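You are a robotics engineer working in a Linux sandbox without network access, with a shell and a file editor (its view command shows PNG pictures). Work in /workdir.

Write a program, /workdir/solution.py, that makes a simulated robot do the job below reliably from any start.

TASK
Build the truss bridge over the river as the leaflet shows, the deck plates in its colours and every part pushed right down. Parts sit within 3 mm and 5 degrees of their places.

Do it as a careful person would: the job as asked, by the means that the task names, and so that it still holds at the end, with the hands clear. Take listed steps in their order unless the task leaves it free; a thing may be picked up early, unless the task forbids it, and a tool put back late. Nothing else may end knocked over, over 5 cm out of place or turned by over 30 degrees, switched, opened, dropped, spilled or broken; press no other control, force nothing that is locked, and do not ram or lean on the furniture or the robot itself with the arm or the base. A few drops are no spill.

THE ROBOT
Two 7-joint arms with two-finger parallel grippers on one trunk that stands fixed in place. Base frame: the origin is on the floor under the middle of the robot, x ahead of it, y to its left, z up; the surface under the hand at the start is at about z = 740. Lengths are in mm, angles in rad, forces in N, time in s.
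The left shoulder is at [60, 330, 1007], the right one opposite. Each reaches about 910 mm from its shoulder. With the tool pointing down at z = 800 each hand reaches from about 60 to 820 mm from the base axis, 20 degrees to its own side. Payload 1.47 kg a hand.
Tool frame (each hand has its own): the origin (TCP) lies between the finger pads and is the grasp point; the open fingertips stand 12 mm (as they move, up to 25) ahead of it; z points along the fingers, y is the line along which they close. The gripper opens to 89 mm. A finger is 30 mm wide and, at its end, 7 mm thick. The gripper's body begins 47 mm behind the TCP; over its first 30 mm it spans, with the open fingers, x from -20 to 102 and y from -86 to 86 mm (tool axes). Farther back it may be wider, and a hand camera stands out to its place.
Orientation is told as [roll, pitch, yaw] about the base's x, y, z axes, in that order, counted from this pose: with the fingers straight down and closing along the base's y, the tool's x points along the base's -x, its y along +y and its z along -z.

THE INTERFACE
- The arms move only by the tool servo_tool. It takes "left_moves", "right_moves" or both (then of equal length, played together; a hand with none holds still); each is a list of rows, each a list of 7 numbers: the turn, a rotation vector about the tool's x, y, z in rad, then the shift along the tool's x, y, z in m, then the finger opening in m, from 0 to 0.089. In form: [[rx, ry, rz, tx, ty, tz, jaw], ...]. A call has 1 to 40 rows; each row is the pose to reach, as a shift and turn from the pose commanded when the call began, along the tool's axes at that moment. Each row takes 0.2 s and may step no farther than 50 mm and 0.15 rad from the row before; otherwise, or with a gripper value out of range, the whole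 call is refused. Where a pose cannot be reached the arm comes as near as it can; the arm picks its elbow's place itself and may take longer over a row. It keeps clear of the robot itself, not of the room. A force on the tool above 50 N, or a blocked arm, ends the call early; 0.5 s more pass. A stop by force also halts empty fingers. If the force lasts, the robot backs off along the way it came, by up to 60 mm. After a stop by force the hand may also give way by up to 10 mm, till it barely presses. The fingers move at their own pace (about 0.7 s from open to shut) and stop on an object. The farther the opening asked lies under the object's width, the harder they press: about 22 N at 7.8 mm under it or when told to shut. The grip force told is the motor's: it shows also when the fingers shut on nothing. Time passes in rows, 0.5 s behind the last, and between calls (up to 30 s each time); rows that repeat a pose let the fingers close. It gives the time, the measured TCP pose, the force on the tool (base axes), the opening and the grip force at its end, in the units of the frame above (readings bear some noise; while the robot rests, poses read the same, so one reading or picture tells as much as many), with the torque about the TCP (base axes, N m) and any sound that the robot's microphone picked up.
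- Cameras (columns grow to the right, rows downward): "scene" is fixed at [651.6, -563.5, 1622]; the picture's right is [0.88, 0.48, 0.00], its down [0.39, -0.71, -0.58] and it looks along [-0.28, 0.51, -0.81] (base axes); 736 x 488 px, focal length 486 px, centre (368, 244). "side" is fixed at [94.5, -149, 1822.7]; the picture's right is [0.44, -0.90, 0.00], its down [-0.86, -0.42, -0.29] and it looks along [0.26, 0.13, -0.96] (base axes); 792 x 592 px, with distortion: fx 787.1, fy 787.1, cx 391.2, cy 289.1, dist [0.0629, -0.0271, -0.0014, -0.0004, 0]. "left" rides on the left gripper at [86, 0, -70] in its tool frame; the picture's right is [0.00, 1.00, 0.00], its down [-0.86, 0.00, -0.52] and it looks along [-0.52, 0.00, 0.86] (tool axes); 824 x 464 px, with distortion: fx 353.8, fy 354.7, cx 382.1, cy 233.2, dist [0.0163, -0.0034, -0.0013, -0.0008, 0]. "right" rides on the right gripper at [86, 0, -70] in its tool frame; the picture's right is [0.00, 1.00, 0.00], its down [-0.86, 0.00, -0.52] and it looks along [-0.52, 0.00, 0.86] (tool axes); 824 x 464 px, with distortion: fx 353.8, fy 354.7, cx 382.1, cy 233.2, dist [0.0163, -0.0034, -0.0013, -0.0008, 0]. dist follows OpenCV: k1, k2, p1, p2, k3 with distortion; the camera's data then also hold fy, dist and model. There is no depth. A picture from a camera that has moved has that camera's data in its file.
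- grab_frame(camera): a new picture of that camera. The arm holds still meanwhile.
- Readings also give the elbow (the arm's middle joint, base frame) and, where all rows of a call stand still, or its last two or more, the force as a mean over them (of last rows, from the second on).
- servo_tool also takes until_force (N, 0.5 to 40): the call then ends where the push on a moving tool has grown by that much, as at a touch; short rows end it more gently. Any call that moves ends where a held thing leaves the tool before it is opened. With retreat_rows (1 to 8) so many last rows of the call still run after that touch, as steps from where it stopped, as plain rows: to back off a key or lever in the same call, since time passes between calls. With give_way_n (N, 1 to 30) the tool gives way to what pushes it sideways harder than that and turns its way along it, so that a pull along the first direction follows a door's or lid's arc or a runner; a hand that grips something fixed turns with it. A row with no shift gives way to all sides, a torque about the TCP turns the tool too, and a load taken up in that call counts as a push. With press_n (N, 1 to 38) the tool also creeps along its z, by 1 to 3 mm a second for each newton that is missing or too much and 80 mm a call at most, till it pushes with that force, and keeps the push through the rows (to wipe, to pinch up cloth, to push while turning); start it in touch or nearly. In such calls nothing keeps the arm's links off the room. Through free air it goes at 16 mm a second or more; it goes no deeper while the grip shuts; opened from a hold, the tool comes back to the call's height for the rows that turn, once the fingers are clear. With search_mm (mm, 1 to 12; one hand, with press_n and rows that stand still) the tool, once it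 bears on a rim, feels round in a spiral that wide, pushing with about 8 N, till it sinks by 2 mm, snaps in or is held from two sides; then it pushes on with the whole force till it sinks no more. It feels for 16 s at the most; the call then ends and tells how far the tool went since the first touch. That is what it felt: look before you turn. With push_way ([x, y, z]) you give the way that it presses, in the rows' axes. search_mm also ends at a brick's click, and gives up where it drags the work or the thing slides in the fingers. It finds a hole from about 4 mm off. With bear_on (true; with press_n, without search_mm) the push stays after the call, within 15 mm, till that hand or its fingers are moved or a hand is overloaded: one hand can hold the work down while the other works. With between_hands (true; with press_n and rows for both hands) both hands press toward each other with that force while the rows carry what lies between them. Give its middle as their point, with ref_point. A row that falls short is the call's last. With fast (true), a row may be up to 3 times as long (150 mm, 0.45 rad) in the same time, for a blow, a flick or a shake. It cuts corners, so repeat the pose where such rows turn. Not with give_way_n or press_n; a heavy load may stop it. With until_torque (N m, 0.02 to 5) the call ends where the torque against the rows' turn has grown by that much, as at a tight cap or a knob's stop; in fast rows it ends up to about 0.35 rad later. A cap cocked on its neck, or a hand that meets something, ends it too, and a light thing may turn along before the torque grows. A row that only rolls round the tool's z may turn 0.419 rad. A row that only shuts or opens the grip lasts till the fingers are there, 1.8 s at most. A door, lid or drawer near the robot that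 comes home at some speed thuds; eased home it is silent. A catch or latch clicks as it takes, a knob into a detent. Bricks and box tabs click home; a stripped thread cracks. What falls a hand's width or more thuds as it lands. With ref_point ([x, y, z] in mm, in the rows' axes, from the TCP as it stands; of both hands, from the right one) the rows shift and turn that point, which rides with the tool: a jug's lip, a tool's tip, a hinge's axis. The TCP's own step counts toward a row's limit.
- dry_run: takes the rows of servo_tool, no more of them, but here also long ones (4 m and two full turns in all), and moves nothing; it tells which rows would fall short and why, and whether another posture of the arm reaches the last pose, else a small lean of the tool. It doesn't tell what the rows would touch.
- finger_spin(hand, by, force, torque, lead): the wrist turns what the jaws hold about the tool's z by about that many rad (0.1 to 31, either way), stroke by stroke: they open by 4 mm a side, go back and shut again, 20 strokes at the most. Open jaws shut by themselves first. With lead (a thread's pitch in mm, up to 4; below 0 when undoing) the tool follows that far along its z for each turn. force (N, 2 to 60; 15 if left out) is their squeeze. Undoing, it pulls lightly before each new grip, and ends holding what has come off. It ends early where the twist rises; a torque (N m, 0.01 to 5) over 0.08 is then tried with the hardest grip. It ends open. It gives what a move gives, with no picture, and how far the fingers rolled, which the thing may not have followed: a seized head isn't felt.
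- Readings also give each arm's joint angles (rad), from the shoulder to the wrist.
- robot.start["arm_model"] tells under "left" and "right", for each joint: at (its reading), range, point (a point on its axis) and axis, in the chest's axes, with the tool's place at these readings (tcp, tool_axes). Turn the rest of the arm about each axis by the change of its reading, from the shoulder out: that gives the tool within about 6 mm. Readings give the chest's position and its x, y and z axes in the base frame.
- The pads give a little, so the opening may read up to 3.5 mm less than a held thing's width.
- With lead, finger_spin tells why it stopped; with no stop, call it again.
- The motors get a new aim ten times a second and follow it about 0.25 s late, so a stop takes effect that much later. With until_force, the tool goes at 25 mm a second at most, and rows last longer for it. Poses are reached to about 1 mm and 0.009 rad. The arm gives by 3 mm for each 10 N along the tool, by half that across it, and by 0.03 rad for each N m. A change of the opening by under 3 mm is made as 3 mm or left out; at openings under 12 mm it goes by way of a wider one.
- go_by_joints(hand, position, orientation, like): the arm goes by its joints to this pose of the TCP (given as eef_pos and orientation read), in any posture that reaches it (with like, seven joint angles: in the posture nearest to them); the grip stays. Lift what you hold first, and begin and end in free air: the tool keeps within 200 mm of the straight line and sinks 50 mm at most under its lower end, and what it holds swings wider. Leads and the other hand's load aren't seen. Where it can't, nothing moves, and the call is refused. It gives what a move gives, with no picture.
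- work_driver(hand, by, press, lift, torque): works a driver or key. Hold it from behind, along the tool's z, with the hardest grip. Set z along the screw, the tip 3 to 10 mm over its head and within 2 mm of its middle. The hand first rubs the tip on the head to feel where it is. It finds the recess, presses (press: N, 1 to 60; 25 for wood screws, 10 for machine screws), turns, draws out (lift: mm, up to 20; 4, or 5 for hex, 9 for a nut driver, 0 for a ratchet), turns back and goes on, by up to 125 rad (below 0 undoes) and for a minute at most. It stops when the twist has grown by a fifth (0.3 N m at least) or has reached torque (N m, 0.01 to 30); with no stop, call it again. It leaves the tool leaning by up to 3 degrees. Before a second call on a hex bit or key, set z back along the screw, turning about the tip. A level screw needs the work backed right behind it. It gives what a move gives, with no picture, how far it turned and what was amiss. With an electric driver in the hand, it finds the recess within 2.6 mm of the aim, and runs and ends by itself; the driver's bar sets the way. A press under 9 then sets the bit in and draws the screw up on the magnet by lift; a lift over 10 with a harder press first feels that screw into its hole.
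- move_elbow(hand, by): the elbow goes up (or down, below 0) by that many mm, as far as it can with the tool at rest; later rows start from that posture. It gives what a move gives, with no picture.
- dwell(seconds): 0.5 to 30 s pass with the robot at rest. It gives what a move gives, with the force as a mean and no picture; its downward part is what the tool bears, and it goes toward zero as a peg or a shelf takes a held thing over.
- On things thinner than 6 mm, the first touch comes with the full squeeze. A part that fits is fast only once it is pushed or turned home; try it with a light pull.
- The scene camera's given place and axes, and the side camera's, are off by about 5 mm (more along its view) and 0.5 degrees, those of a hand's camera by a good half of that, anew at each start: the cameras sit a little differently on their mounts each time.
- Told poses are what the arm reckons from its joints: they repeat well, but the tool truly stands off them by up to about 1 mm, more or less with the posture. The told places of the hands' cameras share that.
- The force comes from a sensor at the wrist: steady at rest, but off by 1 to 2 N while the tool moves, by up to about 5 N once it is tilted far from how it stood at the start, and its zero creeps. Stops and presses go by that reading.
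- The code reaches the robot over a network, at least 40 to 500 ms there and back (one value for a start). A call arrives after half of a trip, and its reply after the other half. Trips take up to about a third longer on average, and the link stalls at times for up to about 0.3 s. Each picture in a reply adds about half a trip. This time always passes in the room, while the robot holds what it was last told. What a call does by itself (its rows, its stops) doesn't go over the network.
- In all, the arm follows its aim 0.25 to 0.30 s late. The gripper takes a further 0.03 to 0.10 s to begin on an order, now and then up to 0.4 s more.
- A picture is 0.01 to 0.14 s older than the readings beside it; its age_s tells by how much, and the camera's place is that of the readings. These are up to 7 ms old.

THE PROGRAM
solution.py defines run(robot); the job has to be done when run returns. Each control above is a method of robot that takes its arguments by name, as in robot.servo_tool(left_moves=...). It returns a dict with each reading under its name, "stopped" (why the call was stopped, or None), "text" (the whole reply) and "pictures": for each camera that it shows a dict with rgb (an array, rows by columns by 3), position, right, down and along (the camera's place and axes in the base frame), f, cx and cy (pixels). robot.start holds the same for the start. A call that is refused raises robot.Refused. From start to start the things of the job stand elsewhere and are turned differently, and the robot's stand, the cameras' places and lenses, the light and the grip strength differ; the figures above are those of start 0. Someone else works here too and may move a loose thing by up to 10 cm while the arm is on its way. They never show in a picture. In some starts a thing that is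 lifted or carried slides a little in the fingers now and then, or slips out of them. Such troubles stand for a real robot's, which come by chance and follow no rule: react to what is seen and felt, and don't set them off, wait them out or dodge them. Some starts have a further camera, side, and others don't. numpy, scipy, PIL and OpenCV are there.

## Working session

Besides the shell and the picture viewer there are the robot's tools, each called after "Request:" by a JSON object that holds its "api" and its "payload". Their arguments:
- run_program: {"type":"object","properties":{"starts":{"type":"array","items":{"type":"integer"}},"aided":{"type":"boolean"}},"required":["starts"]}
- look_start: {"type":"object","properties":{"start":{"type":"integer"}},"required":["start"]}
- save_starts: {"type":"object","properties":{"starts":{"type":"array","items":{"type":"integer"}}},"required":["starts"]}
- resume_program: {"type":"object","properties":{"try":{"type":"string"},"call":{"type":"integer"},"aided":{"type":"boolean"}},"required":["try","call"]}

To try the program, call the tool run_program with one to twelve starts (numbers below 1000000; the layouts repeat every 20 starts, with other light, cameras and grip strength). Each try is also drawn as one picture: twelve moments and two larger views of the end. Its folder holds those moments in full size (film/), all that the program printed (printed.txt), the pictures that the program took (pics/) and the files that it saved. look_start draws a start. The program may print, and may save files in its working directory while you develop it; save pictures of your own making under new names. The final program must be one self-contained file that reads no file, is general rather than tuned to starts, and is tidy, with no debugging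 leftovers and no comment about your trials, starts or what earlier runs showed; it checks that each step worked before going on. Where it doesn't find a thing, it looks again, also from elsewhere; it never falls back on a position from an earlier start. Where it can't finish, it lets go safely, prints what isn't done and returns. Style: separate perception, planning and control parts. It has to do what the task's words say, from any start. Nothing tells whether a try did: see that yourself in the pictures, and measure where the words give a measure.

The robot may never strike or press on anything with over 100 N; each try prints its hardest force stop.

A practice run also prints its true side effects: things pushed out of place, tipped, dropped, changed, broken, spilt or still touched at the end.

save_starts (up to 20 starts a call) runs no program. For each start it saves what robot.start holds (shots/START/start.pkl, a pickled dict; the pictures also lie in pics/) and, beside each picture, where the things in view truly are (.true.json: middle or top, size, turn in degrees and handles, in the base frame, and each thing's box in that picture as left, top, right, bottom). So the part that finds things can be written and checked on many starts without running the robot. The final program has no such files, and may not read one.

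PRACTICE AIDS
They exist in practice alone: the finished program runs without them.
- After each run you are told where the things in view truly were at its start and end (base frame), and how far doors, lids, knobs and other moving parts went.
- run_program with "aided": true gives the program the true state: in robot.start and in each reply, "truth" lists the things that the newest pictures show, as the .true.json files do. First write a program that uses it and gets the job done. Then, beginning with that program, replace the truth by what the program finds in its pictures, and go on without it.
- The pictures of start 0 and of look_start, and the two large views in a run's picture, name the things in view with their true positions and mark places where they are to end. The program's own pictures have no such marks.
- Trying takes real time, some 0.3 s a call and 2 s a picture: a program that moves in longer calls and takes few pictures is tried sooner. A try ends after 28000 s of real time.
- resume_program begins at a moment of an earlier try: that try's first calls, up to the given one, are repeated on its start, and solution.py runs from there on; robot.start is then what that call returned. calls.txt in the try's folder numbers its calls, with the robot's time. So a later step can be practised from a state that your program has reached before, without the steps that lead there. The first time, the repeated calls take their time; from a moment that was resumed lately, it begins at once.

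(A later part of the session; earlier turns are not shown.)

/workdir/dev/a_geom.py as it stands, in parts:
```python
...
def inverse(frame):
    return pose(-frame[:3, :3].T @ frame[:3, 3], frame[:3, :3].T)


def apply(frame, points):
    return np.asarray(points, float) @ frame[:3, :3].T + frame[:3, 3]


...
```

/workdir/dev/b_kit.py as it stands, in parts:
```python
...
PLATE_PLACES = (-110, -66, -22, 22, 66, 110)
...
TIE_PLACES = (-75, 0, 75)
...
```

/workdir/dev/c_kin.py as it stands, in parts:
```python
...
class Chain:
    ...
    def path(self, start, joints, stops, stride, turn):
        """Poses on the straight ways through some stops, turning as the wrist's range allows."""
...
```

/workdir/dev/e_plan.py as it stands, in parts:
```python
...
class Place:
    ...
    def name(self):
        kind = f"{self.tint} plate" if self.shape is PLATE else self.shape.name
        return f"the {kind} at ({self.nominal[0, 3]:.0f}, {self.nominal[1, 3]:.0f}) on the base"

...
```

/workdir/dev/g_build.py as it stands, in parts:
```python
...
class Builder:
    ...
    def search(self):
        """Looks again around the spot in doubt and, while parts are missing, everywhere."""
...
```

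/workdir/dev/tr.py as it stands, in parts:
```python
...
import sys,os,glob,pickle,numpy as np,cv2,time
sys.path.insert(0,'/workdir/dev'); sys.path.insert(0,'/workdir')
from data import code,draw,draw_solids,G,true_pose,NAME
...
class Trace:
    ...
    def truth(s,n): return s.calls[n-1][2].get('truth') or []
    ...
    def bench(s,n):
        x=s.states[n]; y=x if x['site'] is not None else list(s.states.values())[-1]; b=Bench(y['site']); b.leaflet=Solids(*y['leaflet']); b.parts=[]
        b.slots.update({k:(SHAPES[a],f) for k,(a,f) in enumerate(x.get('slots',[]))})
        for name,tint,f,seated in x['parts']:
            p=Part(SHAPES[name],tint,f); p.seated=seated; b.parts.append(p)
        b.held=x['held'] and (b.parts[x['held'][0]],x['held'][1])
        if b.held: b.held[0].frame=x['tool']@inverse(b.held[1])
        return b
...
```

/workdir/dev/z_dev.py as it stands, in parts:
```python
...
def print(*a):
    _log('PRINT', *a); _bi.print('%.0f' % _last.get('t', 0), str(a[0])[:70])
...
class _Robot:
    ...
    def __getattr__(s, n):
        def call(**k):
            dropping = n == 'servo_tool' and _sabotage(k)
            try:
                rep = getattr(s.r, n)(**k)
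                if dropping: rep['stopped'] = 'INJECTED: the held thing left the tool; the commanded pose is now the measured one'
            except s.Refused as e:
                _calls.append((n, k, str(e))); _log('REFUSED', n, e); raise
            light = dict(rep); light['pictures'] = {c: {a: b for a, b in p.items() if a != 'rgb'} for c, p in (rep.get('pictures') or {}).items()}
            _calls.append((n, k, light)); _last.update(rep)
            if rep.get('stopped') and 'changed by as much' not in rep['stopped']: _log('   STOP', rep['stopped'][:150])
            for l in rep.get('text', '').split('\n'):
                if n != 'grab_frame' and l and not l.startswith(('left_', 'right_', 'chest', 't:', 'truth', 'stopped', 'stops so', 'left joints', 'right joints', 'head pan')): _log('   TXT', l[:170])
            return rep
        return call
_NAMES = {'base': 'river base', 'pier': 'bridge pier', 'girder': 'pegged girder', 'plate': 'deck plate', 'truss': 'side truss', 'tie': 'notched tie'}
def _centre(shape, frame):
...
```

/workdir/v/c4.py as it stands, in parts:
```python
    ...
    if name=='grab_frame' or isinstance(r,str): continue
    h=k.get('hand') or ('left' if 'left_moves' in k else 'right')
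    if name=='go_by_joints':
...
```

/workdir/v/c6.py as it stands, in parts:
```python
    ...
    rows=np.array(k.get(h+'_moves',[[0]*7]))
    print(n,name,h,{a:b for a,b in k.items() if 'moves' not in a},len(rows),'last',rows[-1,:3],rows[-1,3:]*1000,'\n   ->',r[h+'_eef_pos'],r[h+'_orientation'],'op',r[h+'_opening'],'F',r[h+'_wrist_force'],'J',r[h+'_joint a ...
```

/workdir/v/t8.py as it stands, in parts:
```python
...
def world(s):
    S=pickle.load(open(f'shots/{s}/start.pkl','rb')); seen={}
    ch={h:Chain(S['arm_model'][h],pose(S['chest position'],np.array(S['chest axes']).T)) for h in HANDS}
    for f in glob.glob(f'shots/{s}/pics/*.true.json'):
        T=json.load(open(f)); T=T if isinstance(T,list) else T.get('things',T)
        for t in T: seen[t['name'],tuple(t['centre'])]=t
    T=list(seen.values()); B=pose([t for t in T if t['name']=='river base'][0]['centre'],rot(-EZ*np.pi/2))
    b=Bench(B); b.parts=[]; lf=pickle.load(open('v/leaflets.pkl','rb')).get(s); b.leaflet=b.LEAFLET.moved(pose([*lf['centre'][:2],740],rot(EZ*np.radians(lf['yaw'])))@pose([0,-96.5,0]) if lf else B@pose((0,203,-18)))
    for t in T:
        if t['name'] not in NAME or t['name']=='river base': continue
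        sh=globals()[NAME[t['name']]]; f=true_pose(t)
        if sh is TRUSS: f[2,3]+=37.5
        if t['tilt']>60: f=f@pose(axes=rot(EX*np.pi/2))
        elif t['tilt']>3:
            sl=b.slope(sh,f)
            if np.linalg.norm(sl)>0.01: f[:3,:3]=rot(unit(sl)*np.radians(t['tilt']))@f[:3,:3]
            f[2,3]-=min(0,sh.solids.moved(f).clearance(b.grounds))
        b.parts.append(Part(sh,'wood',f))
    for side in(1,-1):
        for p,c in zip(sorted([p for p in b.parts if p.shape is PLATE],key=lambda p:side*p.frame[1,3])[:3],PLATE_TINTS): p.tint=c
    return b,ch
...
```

```bash
cd /workdir && export OMP_NUM_THREADS=1 OPENBLAS_NUM_THREADS=1; cat > v/fin.py <<'E'
import sys; sys.path.insert(0,'/workdir/dev')
from tr import *
NOM={'bridge pier':[(0,y,785) for y in(-105,105)],'pegged girder':[(0,0,814)],'deck plate':[(0,y,820) for y in PLATE_PLACES],'side truss':[(x,0,839) for x in(-31,31)],'notched tie':[(0,y,882) for y in TIE_PLACES]}
for run in sorted(sum((glob.glob(f'runs/{p}_start*') for p in sys.argv[1:]),[])):
    T=Trace(run[5:]); bases=[]; last={}
    for n in T.states:
        for t in T.truth(n):
            if t['name']=='river base':
                b=(*t['centre'][:2],t['yaw'])
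                if not bases or bases[-1][1]!=b: bases.append((n,b))
    B=np.array([*bases[0][1][:2],0])
    for n in T.states:
        for t in T.truth(n):
            for k,p in enumerate(NOM.get(t['name'],[])):
                d=t['centre']-B-p
                if np.abs(d).max()<6: last[t['name'],k]=d[:2].astype(int).tolist()
    print(run[5:],'base',[(n,np.subtract(b,bases[0][1]).astype(int).tolist()) for n,b in bases[1:]],*[name.split()[1][:2]+str([last.get((name,k)) for k in range(len(NOM[name]))]).replace(' ','').replace('],[',' ').replace('[','').replace(']','') for name in NOM])
E
python v/fin.py 012 013
```

```text
012_start111 base [(271, [1, 0, 0]), (309, [0, 0, 0]), (336, [0, 1, 0])] pi1,1 0,1 gi1,1 pl2,1 2,1 2,1 1,1 1,1 0,1 tr1,0 1,2 ti1,1 1,1 0,1
012_start113 base [(49, [1, -1, 0]), (153, [1, 0, 0]), (218, [1, -1, 0])] pi1,-1 1,-1 gi1,-2 pl2,-2 2,-2 1,-2 2,-1 2,-2 2,-2 tr1,-1 1,-1 ti1,-1 2,-2 1,-1
012_start114 base [(86, [1, 1, 0]), (381, [1, -1, 0])] pi1,0 1,0 gi2,-1 pl2,0 2,0 2,0 2,-1 1,-1 1,-1 tr1,0 1,0 ti1,0 1,1 1,0
012_start115 base [(228, [1, 0, 0]), (308, [1, 1, 0]), (328, [1, -1, 0])] pi1,-1 1,-1 gi1,-1 pl1,-1 2,-1 2,-1 2,-1 2,-1 2,-2 tr1,-1 1,-2 ti1,-1 1,-2 1,-1
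012_start116 base [(69, [0, 1, 0]), (168, [1, 1, 0]), (192, [-1, 0, 0]), (222, [-1, 1, 0]), (241, [-1, 0, 0]), (361, [0, 1, 0])] pi-1,1 0,1 gi-1,2 pl-1,2 -1,2 -1,2 -1,2 -1,2 0,2 tr0,2 0,2 ti0,2 0,2 0,2
012_start117 base [(68, [0, 1, 0]), (71, [0, 0, 0]), (148, [0, 1, 0]), (234, [0, 0, 0])] pi1,0 0,0 gi1,1 pl2,1 1,1 0,1 1,0 1,0 0,1 tr0,1 0,0 ti0,0 1,0 0,0
012_start118 base [(49, [0, -1, 0]), (72, [1, -1, 0])] pi1,-1 1,-1 gi2,0 pl2,0 2,0 2,0 2,0 1,0 1,0 tr1,0 1,0 ti1,0 1,0 0,0
012_start119 base [(67, [0, 1, 0])] pi-1,1,None giNone plNone,None,None,None,None,None trNone,None tiNone,None,None
012_start121 base [(159, [1, 0, 0])] pi1,-1 0,-1 gi2,-1 pl2,-1 2,-1 2,-1 2,-1 2,-1 1,-2 tr1,-1 1,-1 ti2,-1 1,-1 1,-1
012_start125 base [(173, [1, 0, 0]), (304, [1, -1, 0])] pi1,0 1,0 gi2,-1 pl2,-1 2,0 2,0 2,-1 2,-1 2,0 tr1,0 1,0 ti1,0 2,0 1,0
012_start126 base [(67, [-1, 0, 0]), (270, [0, 0, 0])] pi0,0 -1,1 gi-1,1 pl0,1 0,2 0,1 0,1 -1,1 -1,1 tr0,0 0,0 ti-1,0,None,0,0
012_start129 base [(50, [1, -1, 0]), (247, [0, 0, 0])] pi0,0 1,0 gi1,-1 pl0,-1 1,-1 1,-1 1,-1 1,-1 2,-1 tr0,0 0,-1 ti0,-1 1,-1 1,-1
013_start200 base [(57, [1, 1, 0]), (92, [0, 1, 0]), (164, [1, 1, 0]), (297, [1, -1, 0]), (299, [0, 1, 0]), (304, [0, -1, 0]), (387, [0, 1, 0])] pi0,0 0,0 gi0,1 pl0,1 0,1 0,1 0,1 0,0 0,0 tr0,0 0,1 ti0,0 0,0 0,0
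013_start201 base [(58, [-1, 0, 0]), (61, [0, 0, 0]), (129, [0, -1, 0]), (150, [0, 0, 0]), (245, [0, -1, 0]), (267, [0, 0, 0]), (307, [0, -1, 0])] pi0,0 1,-1 gi1,0 pl1,0 1,0 1,0 2,0 2,0 2,0 tr1,-1,None tiNone,None,None
013_start202 base [(57, [1, 1, 0]), (78, [1, 0, 0]), (155, [1, 1, 0])] pi1,1 1,1 gi2,2 pl2,2 2,2 2,2 2,2 3,2 2,1 tr1,0,None tiNone,None,None
013_start203 base [(57, [1, -1, 0]), (77, [0, -1, 0]), (80, [0, 0, 0]), (156, [0, -1, 0]), (190, [0, 0, 0]), (306, [0, -1, 0])] pi1,-1 1,-1 gi1,0 pl1,1 1,0 2,1 2,0 2,0 1,0 tr1,0 1,0 ti1,-1 1,0 1,0
013_start204 base [(184, [1, 0, 0]), (469, [1, -1, 0])] pi1,-1 1,-1 gi2,0 pl2,0 2,0 2,0 2,0 2,0 2,0 tr1,0 1,0 ti1,0 2,0 2,0
013_start205 base [(152, [1, 0, 0])] pi1,0 1,0 gi2,-1 pl2,-1 2,-1 2,-2 2,-1 3,-1 2,-2 tr2,-1 2,-1 ti1,-1 2,-1 1,-1
013_start208 base [(78, [0, 1, 0])] pi1,1 0,1 gi2,1 pl2,1 2,1 2,2 2,1 1,1 1,1 tr1,0 1,1 ti0,0,None,None
013_start210 base [(98, [0, -1, 0]), (100, [-1, 1, 0]), (105, [-1, 0, 0]), (112, [0, 0, 0]), (134, [0, 1, 0]), (190, [0, 0, 0]), (192, [0, 1, 0]), (204, [-1, 1, 0]), (282, [0, -1, 0]), (284, [-1, 0, 0]), (289, [-1, 1, 0]), (329, [1, 1, 0]), (336, [0, -1, 0]), (343, [0, 1, 0]), (371, [-1, 1, 0]), (376, [-1, 0, 0]), (383, [0, -1, 0]), (390, [1, 0, 0]), (419, [1, 1, 0]), (424, [0, -1, 0]), (426, [0, 1, 0]), (431, [-1, 1, 0]), (438, [0, 1, 0]), (497, [0, -1, 0]), (499, [0, 0, 0]), (509, [-1, 1, 0]), (594, [0, 1, 0]), (596, [-1, 1, 0]), (601, [0, 1, 0]), (606, [0, 0, 0]), (636, [0, 1, 0]), (643, [1, 1, 0]), (685, [-1, 0, 0]), (687, [0, 1, 0]), (699, [0, 0, 0]), (704, [-1, 1, 0]), (733, [-1, 0, 0]), (735, [-1, 1, 0]), (788, [1, 1, 0]), (795, [-1, 0, 0]), (830, [0, -1, 0]), (837, [0, 0, 0]), (839, [0, 1, 0]), (844, [0, 0, 0]), (849, [0, 1, 0]), (878, [-1, 1, 0]), (880, [0, 1, 0]), (887, [-1, 1,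 0]), (892, [0, 1, 0]), (927, [0, 0, 0]), (929, [0, 1, 0]), (934, [-1, -1, 0]), (936, [-1, 0, 0]), (941, [0, 1, 0]), (946, [0, 0, 0]), (976, [-1, 0, 0]), (983, [0, 0, 0]), (985, [0, 1, 0]), (990, [-1, -1, 0]), (995, [-1, 0, 0]), (1025, [-1, -1, 0]), (1032, [0, 0, 0]), (1034, [-1, 1, 0]), (1039, [0, 1, 0]), (1074, [-1, 1, 0]), (1081, [0, 1, 0]), (1088, [-1, 1, 0])] piNone,None giNone plNone,None,None,None,None,None trNone,None tiNone,None,None
013_start212 base [(57, [1, 0, 0])] pi0,0 1,0 gi2,0 plNone,None,2,0 2,0 2,0,None trNone,None tiNone,None,None
013_start213 base [(57, [0, 1, 0]), (141, [1, 1, 0]), (159, [1, -1, 0]), (205, [1, 0, 0]), (305, [1, 1, 0])] pi1,0 1,0 gi1,0 pl1,0 1,0 1,0 1,0 1,-1 1,0 tr1,1 1,0 ti1,1 1,1 1,0
013_start217 base [(78, [1, 0, 0]), (239, [0, 1, 0])] pi-1,0 1,0 gi0,0 pl-1,0 0,0 0,0 1,-1 2,-1 2,-1 tr0,0 0,0 ti0,0 1,0 1,0
013_start218 base [(80, [0, -1, 0]), (321, [1, -1, 0]), (514, [1, 0, 0])] pi1,0 1,0 gi1,0 pl2,-1 2,0 2,0 1,0 1,-1 1,-1 tr1,0 1,-1 ti1,0 1,0 0,0
```

```bash
cd /workdir && export OMP_NUM_THREADS=1 OPENBLAS_NUM_THREADS=1; python - <<'E'
import glob,re,numpy as np
np.set_printoptions(precision=2,suppress=True)
num=lambda s:[float(x) for x in re.findall(r'-?\d+\.?\d*',s)]
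R={}
for f in glob.glob('runs/013_start*/out.txt'):
    if '210' in f: continue
    for l in open(f):
        m=re.search(r'Move (\w+) (\w+) (\w+) at',l)
        if m: hand,part=m.group(1),m.group(3)
        if 'pressed {}' in l:
            v=num(l.split('{}')[1]); R.setdefault(('press',hand,part),[]).append(v)
        if ' lowered ' in l:
            v=num(l.split('lowered')[1]); R.setdefault(('lower',hand,part),[]).append(v[:7])
        if ' seated ' in l and 'err' in l:
            v=num(l.split('err')[1])[:3]; R.setdefault(('seen',hand,l.split()[4]),[]).append(v)
        if ' follow True' in l and 'err' in l:
            v=num(l.split('err')[1])[:3]; R.setdefault(('held',hand,part),[]).append(v)
for k in sorted(R): print(k,len(R[k]),np.median(R[k],0),np.std(R[k],0))
E
```

```text
('held', 'left', 'girder') 40 [0.1 0.1 0.2] [0.57 0.62 0.45]
('held', 'left', 'pier') 49 [-0.2  0.1 -0.1] [0.62 0.53 0.41]
('held', 'left', 'plate') 132 [-0.1  -0.05 -0.2 ] [0.55 0.7  0.6 ]
('held', 'left', 'tie') 85 [ 0.2 -0.1  0.1] [1.03 0.56 0.76]
('held', 'left', 'truss') 80 [0.2  0.75 0.5 ] [0.53 1.88 1.53]
('held', 'right', 'girder') 10 [0.  0.1 0.2] [0.36 0.33 0.2 ]
('held', 'right', 'pier') 45 [ 0.  -0.1 -0.2] [0.62 0.42 0.36]
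('held', 'right', 'plate') 142 [0.  0.2 0.1] [0.67 0.6  0.7 ]
('held', 'right', 'tie') 49 [0.2 0.  0.4] [1.01 0.4  0.87]
('held', 'right', 'truss') 19 [-0.2  0.7  0.6] [0.48 0.58 0.53]
('lower', 'left', 'girder') 9 [ 0.1 -0.5  0.1  0.8  0.1 -0.3  0.1] [0.22 0.47 0.26 0.68 0.29 0.3  0.22]
('lower', 'left', 'pier') 13 [ 5.3 -0.3  0.1 -0.2  0.   0.1  5.3] [3.28 0.54 0.3  0.58 0.4  0.28 3.28]
('lower', 'left', 'plate') 32 [-0.05 -0.35  0.1   0.7   0.25  0.   -0.05] [0.45 0.38 0.35 0.43 0.29 0.39 0.45]
('lower', 'left', 'tie') 23 [ 0.7 -0.4  0.1  0.8  0.3  0.   0.7] [2.71 0.33 0.52 0.37 0.58 0.31 2.71]
('lower', 'left', 'truss') 23 [ 8.8 -0.4  0.3  0.7  0.5 -0.1  8.8] [5.76 0.41 0.68 0.45 0.32 0.66 5.76]
('lower', 'right', 'girder') 2 [ 0.2  -0.15  0.    0.25 -0.1  -0.05  0.2 ] [0.1  0.35 0.1  0.15 0.1  0.05 0.1 ]
('lower', 'right', 'pier') 11 [-0.3  0.  -0.1  0.6  0.   0.  -0.3] [3.39 0.39 0.26 0.49 0.42 0.36 3.39]
('lower', 'right', 'plate') 36 [ 0.15 -0.2  -0.15  0.6   0.05  0.1   0.15] [0.79 0.4  0.35 0.32 0.36 0.41 0.79]
('lower', 'right', 'tie') 15 [ 0.7 -0.3 -0.2  0.9  0.5  0.3  0.7] [4.04 0.44 0.45 0.74 0.35 0.45 4.04]
('lower', 'right', 'truss') 5 [ 0.5  0.1  0.1  0.6  0.6 -0.2  0.5] [0.6  0.24 0.19 0.24 0.13 0.53 0.6 ]
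('press', 'left', 'girder') 9 [ 0.2 -0.2 -0.1 -3.2  2.3 10.7] [0.11 0.18 0.05 0.81 0.62 1.37]
('press', 'left', 'pier') 11 [ 0.1 -0.1 -0.1 -3.   1.8 10.1] [0.18 0.15 0.11 2.25 1.56 0.76]
('press', 'left', 'plate') 32 [ 0.4  -0.3  -0.3  -3.35  2.25 10.9 ] [0.16 0.09 0.24 1.08 1.02 0.98]
('press', 'left', 'tie') 18 [ 1.   -0.15 -0.2  -0.85  1.7   9.85] [0.74 9.92 0.62 0.33 1.6  1.55]
('press', 'left', 'truss') 22 [ 0.85 -0.15 -0.1  -2.05  2.25 10.25] [0.52 0.22 0.48 0.87 2.25 0.81]
('press', 'right', 'girder') 2 [ 0.25  0.4  -0.05 -2.95 -2.8  10.2 ] [0.05 0.3  0.05 1.35 0.5  0.3 ]
('press', 'right', 'pier') 11 [ 0.2  0.1 -0.1 -3.8 -2.5 10.7] [0.12 0.17 0.11 1.43 1.74 0.78]
('press', 'right', 'plate') 32 [ 0.4   0.3  -0.3  -2.9  -2.65 10.85] [0.24 0.17 0.16 1.29 1.13 1.02]
('press', 'right', 'tie') 11 [ 1.   0.2 -0.3 -0.7 -1.8  9.2] [0.73 0.41 0.77 0.67 2.53 1.38]
('press', 'right', 'truss') 4 [ 0.6   0.25 -0.05 -2.   -2.15 10.7 ] [0.24 0.19 0.11 0.46 0.57 0.36]
('seen', 'left', 'base') 11 [0.1 0.  0.2] [0.49 0.45 0.45]
('seen', 'left', 'girder') 41 [0.1 0.1 0.1] [0.39 0.53 0.35]
('seen', 'left', 'pier') 73 [ 0.  -0.1  0. ] [0.65 0.65 0.25]
('seen', 'left', 'plate') 31 [ 0.1  0.  -0.1] [0.45 0.58 0.36]
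('seen', 'left', 'tie') 14 [0.1 0.  0.4] [0.95 0.47 0.54]
('seen', 'left', 'truss') 48 [0.1  0.   0.15] [0.41 0.52 0.39]
('seen', 'right', 'base') 11 [-0.1  0.2  0.3] [0.34 0.32 0.25]
('seen', 'right', 'girder') 34 [0.05 0.   0.  ] [0.32 0.54 0.18]
('seen', 'right', 'pier') 25 [0.  0.1 0. ] [0.5  0.44 0.26]
('seen', 'right', 'plate') 32 [0. 0. 0.] [0.45 0.48 0.38]
('seen', 'right', 'tie') 8 [0.15 0.1  0.65] [1.02 0.35 0.3 ]
('seen', 'right', 'truss') 26 [-0.05  0.    0.15] [0.46 0.42 0.28]
```

```bash
cd /workdir && export OMP_NUM_THREADS=1 OPENBLAS_NUM_THREADS=1; cat > v/drops.py <<'E'
import sys; sys.path.insert(0,'/workdir/dev')
from tr import *
import re
for d in sorted(glob.glob(f'runs/{sys.argv[1]}_start*/trace.pkl')):
    run=d.split('/')[1]; T=Trace(run); site=T.bench(list(T.states)[-1]).site
    L=open(f'runs/{run}/out.txt').read().split('\n'); tag=''
    for i,l in enumerate(L):
        m=re.search(r'Move (\w+) (\w+) (\w+) at',l)
        if m: part=m.group(3)
        if ' DROP ' in l: tag=' '.join(l.split()[-3:])
        if 'left the tool' in l and 'STOP' in l:
            n=int(l.split()[1][1:]); name,kw,r=T.calls[n-1]; h='left' if 'left_moves' in kw else 'right'
            p=np.array(r[h+'_eef_pos']); best=None
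            before=[t for m in [m for m in T.states if m<n][-6:] for t in T.truth(m)]
            for m in [m for m in T.states if m>n][:3]:
                for t in T.truth(m):
                    if part in t['name'] and not any(np.linalg.norm(np.subtract(t['centre'],u['centre']))<3 for u in before):
                        if best is None or np.linalg.norm(t['centre']-p)<np.linalg.norm(best['centre']-p): best=t
            nx=[x for x in L[i+2:] if ' Move ' in x or 'PRINT' in x or ' Drag ' in x][0]
            loc=lambda q: apply(inverse(site),q).round().astype(int).tolist()
            print(run[-3:],f'#{n}',part,tag or 'REAL','tool',loc(p),'->',best and (loc(best['centre']),best['yaw'],best['tilt']),'| +%.0fs'%(float(nx.split()[0])-float(l.split()[0])),' '.join(nx.split()[2:6])); tag=''
E
python v/drops.py 013
```

```text
200 #71 pier 20 of 23 tool [255, 75, 86] -> ([277, 84, 22], -92.0, 0) | +16s Move right wood pier
200 #105 girder REAL tool [0, -101, 48] -> None | +15s Move left wood girder
200 #139 plate 3 of 4 tool [-322, 40, 49] -> None | +22s Move left blue plate
200 #325 truss 0 of 11 tool [-3, 153, 188] -> None | +20s Move left wood truss
201 #90 girder 4 of 26 tool [0, -107, 97] -> ([2, -105, 2], -80.0, 0) | +14s Move left wood girder
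201 #205 plate REAL tool [-315, 91, 140] -> ([-306, 118, -2], 24.0, 0) | +0s PRINT The part slipped
201 #219 plate 3 of 4 tool [-309, 123, 48] -> None | +15s Move left red plate
201 #283 truss 7 of 11 tool [0, -30, 183] -> ([5, -125, -5], -92.0, 88) | +0s PRINT The part slipped
202 #113 plate 22 of 27 tool [-71, -39, 107] -> ([-107, -72, 6], 22.0, 18) | +19s Move right blue plate
202 #193 plate 3 of 4 tool [389, -33, 45] -> ([398, -34, -7], 91.0, 16) | +20s Move right yellow plate
202 #271 truss 6 of 11 tool [-1, -30, 182] -> ([-5, 62, 30], -90.0, 40) | +170s Move left wood truss
203 #247 truss 1 of 11 tool [0, 102, 185] -> None | +12s Move right wood truss
203 #321 tie 11 of 18 tool [108, 35, 172] -> ([112, 79, -1], -7.0, 90) | +16s Move left wood tie
203 #337 tie 1 of 4 tool [-218, -50, 50] -> None | +12s Move left wood tie
204 #237 truss 4 of 11 tool [0, 22, 185] -> None | +18s Move left wood truss
204 #318 tie 5 of 24 tool [-213, -82, 61] -> ([-254, -65, -1], 91.0, 90) | +13s Move left wood tie
204 #355 tie 17 of 29 tool [173, -55, 159] -> ([198, -87, -1], 7.0, 90) | +0s PRINT The part slipped
205 #51 pier 7 of 25 tool [-223, 117, 87] -> ([-263, 195, 6], 0.0, 100) | +14s Move left wood pier
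205 #182 plate 14 of 26 tool [124, 50, 105] -> ([148, 79, 3], 1.0, 13) | +16s Move right blue plate
205 #301 truss 1 of 11 tool [-1, 103, 186] -> None | +20s Move left wood truss
205 #354 tie 0 of 11 tool [-192, 84, 138] -> None | +13s Move left wood tie
205 #411 tie 4 of 23 tool [389, -97, 185] -> None | +0s PRINT The part slipped
208 #134 plate 8 of 20 tool [195, 41, 105] -> ([254, 96, 9], -24.0, 21) | +17s Move right blue plate
208 #296 truss 0 of 4 tool [0, 153, 109] -> ([1, 153, 46], -90.0, 0) | +26s Move right wood truss
208 #343 tie 18 of 19 tool [-77, 3, 173] -> ([-52, 3, 130], -89.0, 180) | +16s Move left wood tie
208 #359 tie 28 of 30 tool [-75, -1, 181] -> ([-72, -11, 133], -4.0, 90) | +11s Move right wood tie
210 #466 pier 12 of 17 tool [-105, -4, 124] -> ([-132, 23, 36], 103.0, 0) | +13s Move left wood pier
212 #91 girder 19 of 26 tool [0, -59, 101] -> ([-2, -94, 9], 26.0, 10) | +17s Move left wood girder
212 #170 plate 17 of 26 tool [135, -100, 100] -> ([141, -165, -2], -173.0, 26) | +14s Move right yellow plate
212 #205 plate 9 of 17 tool [118, -87, 102] -> ([145, -168, -753], 156.0, 0) | +0s PRINT The part slipped
213 #96 girder REAL tool [-2, 0, 88] -> ([-1, 0, 56], -89.0, 0) | +20s Move left wood girder
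213 #218 plate 7 of 20 tool [-211, -105, 86] -> ([-252, -33, 14], 166.0, 0) | +16s Move left red plate
213 #318 tie 6 of 12 tool [-123, -15, 169] -> ([-186, -40, 1], -92.0, 0) | +0s PRINT The part slipped
213 #335 tie 4 of 10 tool [-131, -33, 176] -> None | +0s PRINT The part slipped
217 #277 tie 2 of 12 tool [-205, -89, 159] -> None | +18s Move left wood tie
217 #296 tie 6 of 12 tool [-119, -29, 166] -> ([-250, -74, -1], -90.0, 90) | +15s Move left wood tie
218 #93 girder REAL tool [0, -85, 101] -> ([-2, -110, 6], 20.0, 11) | +16s Move left wood girder
218 #151 plate 18 of 23 tool [51, 4, 113] -> ([57, 63, 8], 0.0, 31) | +13s Move right blue plate
218 #243 plate 0 of 17 tool [-299, 131, 78] -> None | +14s Move left red plate
218 #348 truss 9 of 11 tool [0, -31, 157] -> ([2, -30, 81], -90.0, 0) | +18s Move left wood truss
218 #432 tie 10 of 26 tool [-137, 131, 171] -> ([-152, 127, 8], 12.0, 9) | +0s PRINT The part slipped
218 #447 tie 8 of 20 tool [-121, 73, 167] -> ([-159, 76, -1], -178.0, 90) | +11s Move left wood tie
```

```bash
cd /workdir && ls && wc -l dev/*.py && cat mk.sh
```

```text
dev
dev_bak5
dev_bak6
mk.sh
mont.py
pics
runs
shots
solution.py
start0
t.py
tools_truth.py
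v
    91 dev/a_geom.py
   117 dev/b_kit.py
   141 dev/b_shape.py
   114 dev/c_kin.py
    98 dev/d_ctl.py
    53 dev/data.py
    15 dev/e1.py
    49 dev/e2.py
    29 dev/e3.py
    32 dev/e4.py
    69 dev/e5.py
   102 dev/e6.py
    23 dev/e7.py
   393 dev/e_plan.py
   374 dev/g_build.py
   186 dev/p_view.py
   175 dev/q_find.py
   235 dev/r_bench.py
    45 dev/tr.py
    51 dev/xlib.py
    22 dev/xlib2.py
   105 dev/z_dev.py
  2519 total
#!/bin/bash
cd /workdir/dev
cat a_geom.py b_shape.py b_kit.py p_view.py q_find.py r_bench.py c_kin.py e_plan.py d_ctl.py g_build.py > ../solution.py
[ "$1" = dev ] && cat z_dev.py >> ../solution.py
cd ..; python -c "import solution" && wc -l solution.py
```

```bash
cd /workdir && cat dev/a_geom.py dev/b_shape.py dev/b_kit.py
```

```text
import functools
import itertools
from collections import Counter

import cv2
import numpy as np
from scipy.spatial.transform import Rotation

HANDS = ("left", "right")
EX, EY, EZ = np.eye(3)
FINGERS_DOWN = np.diag([-1.0, 1.0, -1.0])


# ----------------------------------------------------------------------------
# Geometry. A pose is a 4 x 4 matrix; lengths are in mm.
# ----------------------------------------------------------------------------

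def rot(vector):
    return cv2.Rodrigues(np.asarray(vector, float))[0]


def rotvec(matrix):
    return Rotation.from_matrix(matrix).as_rotvec()


def pose(position=(0, 0, 0), axes=None):
    result = np.eye(4)
    result[:3, 3] = position
    if axes is not None:
        result[:3, :3] = axes
    return result


def inverse(frame):
    return pose(-frame[:3, :3].T @ frame[:3, 3], frame[:3, :3].T)


def apply(frame, points):
    return np.asarray(points, float) @ frame[:3, :3].T + frame[:3, 3]


def shifted(frame, shift):
    return pose(frame[:3, 3] + shift, frame[:3, :3])


def nudged(frame, twist):
    """The frame after a shift (twist[:3]) and a turn (twist[3:]) in its own axes."""
    return frame @ pose(twist[:3], rot(twist[3:]))


def gap(first, second):
    """Distance and angle between two poses."""
    between = inverse(first) @ second
    return np.linalg.norm(between[:3, 3]), np.linalg.norm(rotvec(between[:3, :3]))


def unit(vectors):
    vectors = np.asarray(vectors, float)
    return vectors / np.maximum(np.linalg.norm(vectors, axis=-1, keepdims=True), 1e-12)


def wrap(angle):
    return (angle + np.pi) % (2 * np.pi) - np.pi


def align(start, end):
    """The smallest rotation that takes one direction to another."""
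    axis = np.cross(start, end)
    return rot(unit(axis) * np.arctan2(np.linalg.norm(axis), np.dot(start, end)))


def grid(*steps):
    return np.array(list(itertools.product(*steps)), float)


def upper_face(frame):
    """Which of a frame's six axis directions points most nearly up."""
    heights = frame[2, :3]
    axis = np.argmax(np.abs(heights))
    return np.sign(heights[axis]) * np.eye(3)[axis]


def tool_axes(yaw, pitch=0.0, roll=0.0):
    return rot(EZ * yaw) @ rot(EY * pitch) @ rot(EX * roll) @ FINGERS_DOWN


def yaw_and_lean(axes):
    """Splits tool axes into a yaw and a lean (a level rotation vector) applied after it."""
    lean = align(-EZ, axes[:, 2])
    level = lean.T @ axes @ FINGERS_DOWN
    return np.arctan2(level[1, 0], level[0, 0]), rotvec(lean)


class Solids:
    """A set of boxes, each given by a pose and half its size."""

    CORNERS = np.array(list(itertools.product((-1.0, 1.0), repeat=3)))

    def __init__(self, frames=(), halves=()):
        self.frames = np.reshape(frames, (-1, 4, 4))
        self.halves = np.reshape(halves, (-1, 3))

    @staticmethod
    def spanning(*spans):
        """Upright boxes, each given as (x0, x1, y0, y1, z0, z1)."""
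        spans = np.reshape(spans, (-1, 3, 2)).astype(float)
        return Solids([pose(span.mean(1)) for span in spans], np.abs(np.diff(spans)) / 2)

    def __add__(self, other):
        return Solids(np.concatenate([self.frames, other.frames]),
                      np.concatenate([self.halves, other.halves]))

    def __getitem__(self, index):
        return Solids(self.frames[index], self.halves[index])

    def moved(self, frame):
        return Solids(frame @ self.frames, self.halves)

    def grown(self, margin):
        return Solids(self.frames, self.halves + margin)

    def corners(self):
        local = self.CORNERS * self.halves[:, None]
        return local @ self.frames[:, :3, :3].transpose(0, 2, 1) + self.frames[:, None, :3, 3]

    def hide(self, points, eye):
        """Which of the points cannot be seen from the eye."""
        axes, centres = self.frames[:, :3, :3], self.frames[:, None, :3, 3]
        start = (points - centres) @ axes
        ray = (eye - centres) @ axes - start + 1e-9
        middle, width = -start / ray, np.abs(self.halves[:, None] / ray)
        enter, leave = (middle - width).max(2), (middle + width).min(2)
        return ((leave > np.maximum(enter, 0)) & (enter < 1)).any(0)

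    def height(self, points):
        """The highest top of these upright boxes over each of the points."""
        local = (points - self.frames[:, None, :3, 3]) @ self.frames[:, :3, :2]
        over = (np.abs(local) < self.halves[:, None, :2]).all(2)
        return np.where(over, (self.frames[:, 2, 3] + self.halves[:, 2])[:, None], -np.inf).max(0)

    def clearance(self, other, enough=30.0):
        """The narrowest gap to another set; below zero where the two overlap."""
        apart = other.frames[None, :, :3, 3] - self.frames[:, None, :3, 3]
        mine, theirs = (np.einsum("nij,nj->ni", np.abs(s.frames[:, :3, :3]), s.halves)
                        for s in (self, other))
        i, j = np.nonzero((np.abs(apart) - mine[:, None] - theirs[None]).max(2) < enough)
        if not len(i):
            return enough
        first = self.frames[i, :3, :3].transpose(0, 2, 1)
        second = other.frames[j, :3, :3].transpose(0, 2, 1)
        crossed = unit(np.cross(first[:, :, None], second[:, None]).reshape(-1, 9, 3))
        ways = np.concatenate([first, second, crossed], 1).transpose(0, 2, 1)
        gaps = (np.abs(apart[i, j, None] @ ways) - self.halves[i, None] @ np.abs(first @ ways)
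                - other.halves[j, None] @ np.abs(second @ ways))[:, 0]
        gaps[np.linalg.norm(ways, axis=1) < 0.99] = -np.inf
        return min(enough, gaps.max(1).min())


class Shape:
    """A rigid thing: its solids and sample points on the edges that a camera sees."""

    def __init__(self, name, size, spacing):
        self.name, self.size, self.spacing = name, np.array(size, float), spacing
        self.solids = Solids()
        self.samples = np.zeros((0, 4, 3))
        self.rounded = np.zeros(0, bool)

    def line(self, start, end, face, other_face, rounded=False):
        """An edge between two faces. A rounded one shows only in the outline."""
        count = max(1, round(np.linalg.norm(np.subtract(end, start)) / self.spacing))
        shares = (np.arange(count)[:, None] + 0.5) / count
        along = unit(np.subtract(end, start))
        rows = [(point, along, face, other_face) for point in start + shares * (end - start)]
        self.samples = np.concatenate([self.samples, rows])
        self.rounded = np.r_[self.rounded, [rounded] * count]

    def erase(self, point, radius):
        kept = np.linalg.norm(self.samples[:, 0] - point, axis=1) > radius
        self.samples, self.rounded = self.samples[kept], self.rounded[kept]

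    def mark(self, corners, face):
        """A closed outline on a face, such as a rim or a painted border."""
        corners = np.array(corners, float)
        for start, end in zip(corners, np.roll(corners, -1, 0)):
            self.line(start, end, face, face)

    def box(self, centre, size, slope=0.0):
        frame, half = pose(centre, rot(-EY * slope)), np.array(size) / 2
        self.solids += Solids(frame, half)
        for axis, first, second in itertools.product(range(3), (-1, 1), (-1, 1)):
            along, a, b = np.roll(np.eye(3), -axis, 0) * [[1], [first], [second]]
            start, end = apply(frame, [(a + b - along) * half, (a + b + along) * half])
            self.line(start, end, frame[:3, :3] @ a, frame[:3, :3] @ b)

    def slot(self, x, z, length, width):
        self.mark([(x + a * length / 2, b * width / 2, z)
                   for a, b in ((1, 1), (1, -1), (-1, -1), (-1, 1))], EZ)

    def hole(self, x, y, radius, thickness):
        for side in (-1, 1):
            self.mark([x, y, side * thickness / 2] + radius * spokes(12), side * EZ)

    def peg(self, foot, height, radius=2.5, taper=2.5):
        self.solids += Solids(pose(foot + EZ * height / 2), [0.7 * radius, 0.7 * radius, height / 2])
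        rim = radius * spokes(12) + foot
        shoulder = rim + EZ * (height - taper)
        faces = unit(spokes(12) + np.roll(spokes(12), -1, 0))
        for k, face in enumerate(faces):
            self.line(rim[k], rim[(k + 1) % 12], face, face)
            self.line(rim[k], shoulder[k], face, faces[k - 1], rounded=True)
        self.mark(radius / 2 * spokes(8) + foot + EZ * height, EZ)

    def edges(self, frame, eye, creases=True):
        """The edge points that face the eye, their directions and, in the outline, the way out."""
        eye = apply(inverse(frame), eye)
        points, along, face, other_face = self.samples.transpose(1, 0, 2)
        sight = unit(eye - points)
        facing = np.array([(sight * face).sum(1), (sight * other_face).sum(1)])
        outline = (facing.max(0) > 0) & (facing.min(0) <= 0)
        shown = np.where(self.rounded, outline, facing.max(0) > 0.02)
        if not creases:
            shown &= outline | (face == other_face).all(1)
        outward = face + other_face
        shown[shown] = ~self.solids.hide(points[shown] + 0.2 * outward[shown], eye)
        turn = frame[:3, :3].T
        return (apply(frame, points[shown]), along[shown] @ turn,
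                (outward * outline[:, None])[shown] @ turn)


def spokes(count):
    angles = 2 * np.pi * np.arange(count) / count
    return np.c_[np.cos(angles), np.sin(angles), np.zeros(count)]


# ----------------------------------------------------------------------------
# The kit. A part's x runs along it, its y across it and its z up as it is built in.
# ----------------------------------------------------------------------------

TABLE_HEIGHT = 740.0
BOARD_THICKNESS = 11.0
PIER_PLACES = (-105, 105)
PLATE_PLACES = (-110, -66, -22, 22, 66, 110)
TRUSS_PLACES = (-31, 31)
TIE_PLACES = (-75, 0, 75)
PLATE_TINTS = ("red", "yellow", "blue")
PLAN_SCALE = 0.578
PLAN_ON_LEAFLET = pose(axes=rot(EX * np.pi / 3)) @ pose((98, 48, 0))


def base_shape():
    shape = Shape("base", (320, 110, 14), 5.0)
    shape.solids = Solids(pose(), shape.size / 2)
    shape.slot(0, 7, 320, 110)
    for x in (-80, 80):
        shape.line(np.array([x, -55, 7]), np.array([x, 55, 7]), EZ, EZ)
    for x in PIER_PLACES:
        shape.slot(x, 7, 16, 52)
    return shape


def pier_shape():
    shape = Shape("pier", (88, 32, 40), 2.0)
    shape.box((0, 0, 0), shape.size)
    shape.box((0, 0, -24.5), (50, 14, 9))
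    shape.peg(20 * EZ, 9, 3.0)
    for x in TRUSS_PLACES:
        shape.slot(x, 20, 9, 23)
    return shape


def girder_shape():
    shape = Shape("girder", (270, 46, 10), 4.0)
    shape.box((0, 0, 0), shape.size)
    for x in PIER_PLACES:
        shape.hole(x, 0, 3.2, 10)
    for x, y in itertools.product(PLATE_PLACES, (-14, 14)):
        shape.peg(np.array([x, y, 5]), 8)
    return shape


def plate_shape():
    shape = Shape("plate", (42, 50, 10), 1.5)
    shape.box((0, 0, 0), shape.size)
    for y in (-14, 14):
        shape.hole(0, y, 2.9, 10)
    return shape


def truss_shape():
    shape = Shape("truss", (270, 6, 75), 2.5)
    for k in range(8):
        shape.box((32 * (k - 3.5), 0, 0), (71, 2, 9), (-1) ** k * np.arctan2(56, 32))
    shape.box((0, 0, -33), (270, 6, 9))
    shape.box((0, 0, 33), (200, 6, 9))
    for x in PIER_PLACES:
        shape.box((x, 0, -43.5), (20, 6, 12))
    for x, side in itertools.product(TIE_PLACES, (-1, 1)):
        shape.box((x + 10.1 * side, 0, 40), (4.6, 6, 5))
        shape.erase((x + 7.8 * side, 0, 37.5), 3.5)
        shape.line(np.array([x + 6.4 * side, -3, 40.5]), np.array([x + 6.4 * side, 3, 40.5]), EZ, -side * EX)
    return shape


def tie_shape():
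    shape = Shape("tie", (88, 12, 16), 1.5)
    shape.box((0, 0, 0), shape.size)
    for x, side in itertools.product(TRUSS_PLACES, (-1, 1)):
        shape.erase((x, 6 * side, -8), 4.4)
        corners = [np.array([x + a, 6 * side, z]) for a, z in ((-4, -8), (-3.5, -2), (3.5, -2), (4, -8))]
        for start, end in zip(corners, corners[1:]):
            shape.line(start, end, side * EY, side * EY)
        shape.line(np.array([x + 4.5 * side, -5, -8]), np.array([x + 4.5 * side, 5, -8]), -EZ, -EZ)
    return shape


def plan_shape():
    """The leaflet's drawing of the bridge from above."""
    shape = Shape("plan", PLAN_SCALE * BASE.size * [1, 1, 0.01], 3.0)
    shape.box((0, 0, 0), shape.size)
    return shape


BASE, PIER, GIRDER = base_shape(), pier_shape(), girder_shape()
PLATE, TRUSS, TIE, PLAN = plate_shape(), truss_shape(), tie_shape(), plan_shape()

CAMERA_SEAT = np.array([86.0, 0.0, -70.0])
CAMERA_SIGHT = unit([-0.52, 0.0, 0.86])


def finger_reach(opening):
    """How far the fingertips stand ahead of the TCP; they swing on 55 mm links."""
    return np.sqrt(55 ** 2 - (opening / 2 - 9) ** 2) - 30


def fingers(opening):
    tip, spans = finger_reach(opening), []
    for side, (half, inner, outer, front, back) in itertools.product((-1, 1), (
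            (15, 0, 7, 0, 40), (16, 0, 17, 5.5, 45), (19, 3, 25, 41, 56), (19, 8, 33, 48, 72))):
        spans.append((-half, half, side * (opening / 2 + inner), side * (opening / 2 + outer),
                      tip - back, tip - front))
    return Solids.spanning(*spans)


def gripper(opening):
    """The fingers with their links, the camera, the gripper's body and the wrist."""
    tip, half = finger_reach(opening), min(86, 58 + 0.37 * opening)
    return fingers(opening) + Solids.spanning(
        (-20, 20, 10 - half, half - 10, -77, tip - 55), (-20, 20, -half, half, -85, tip - 61),
        (20, 104, -45, 45, -110, -47), (-45, 45, -55, 55, -160, -70), (-55, 55, -55, 55, -290, -160))
```

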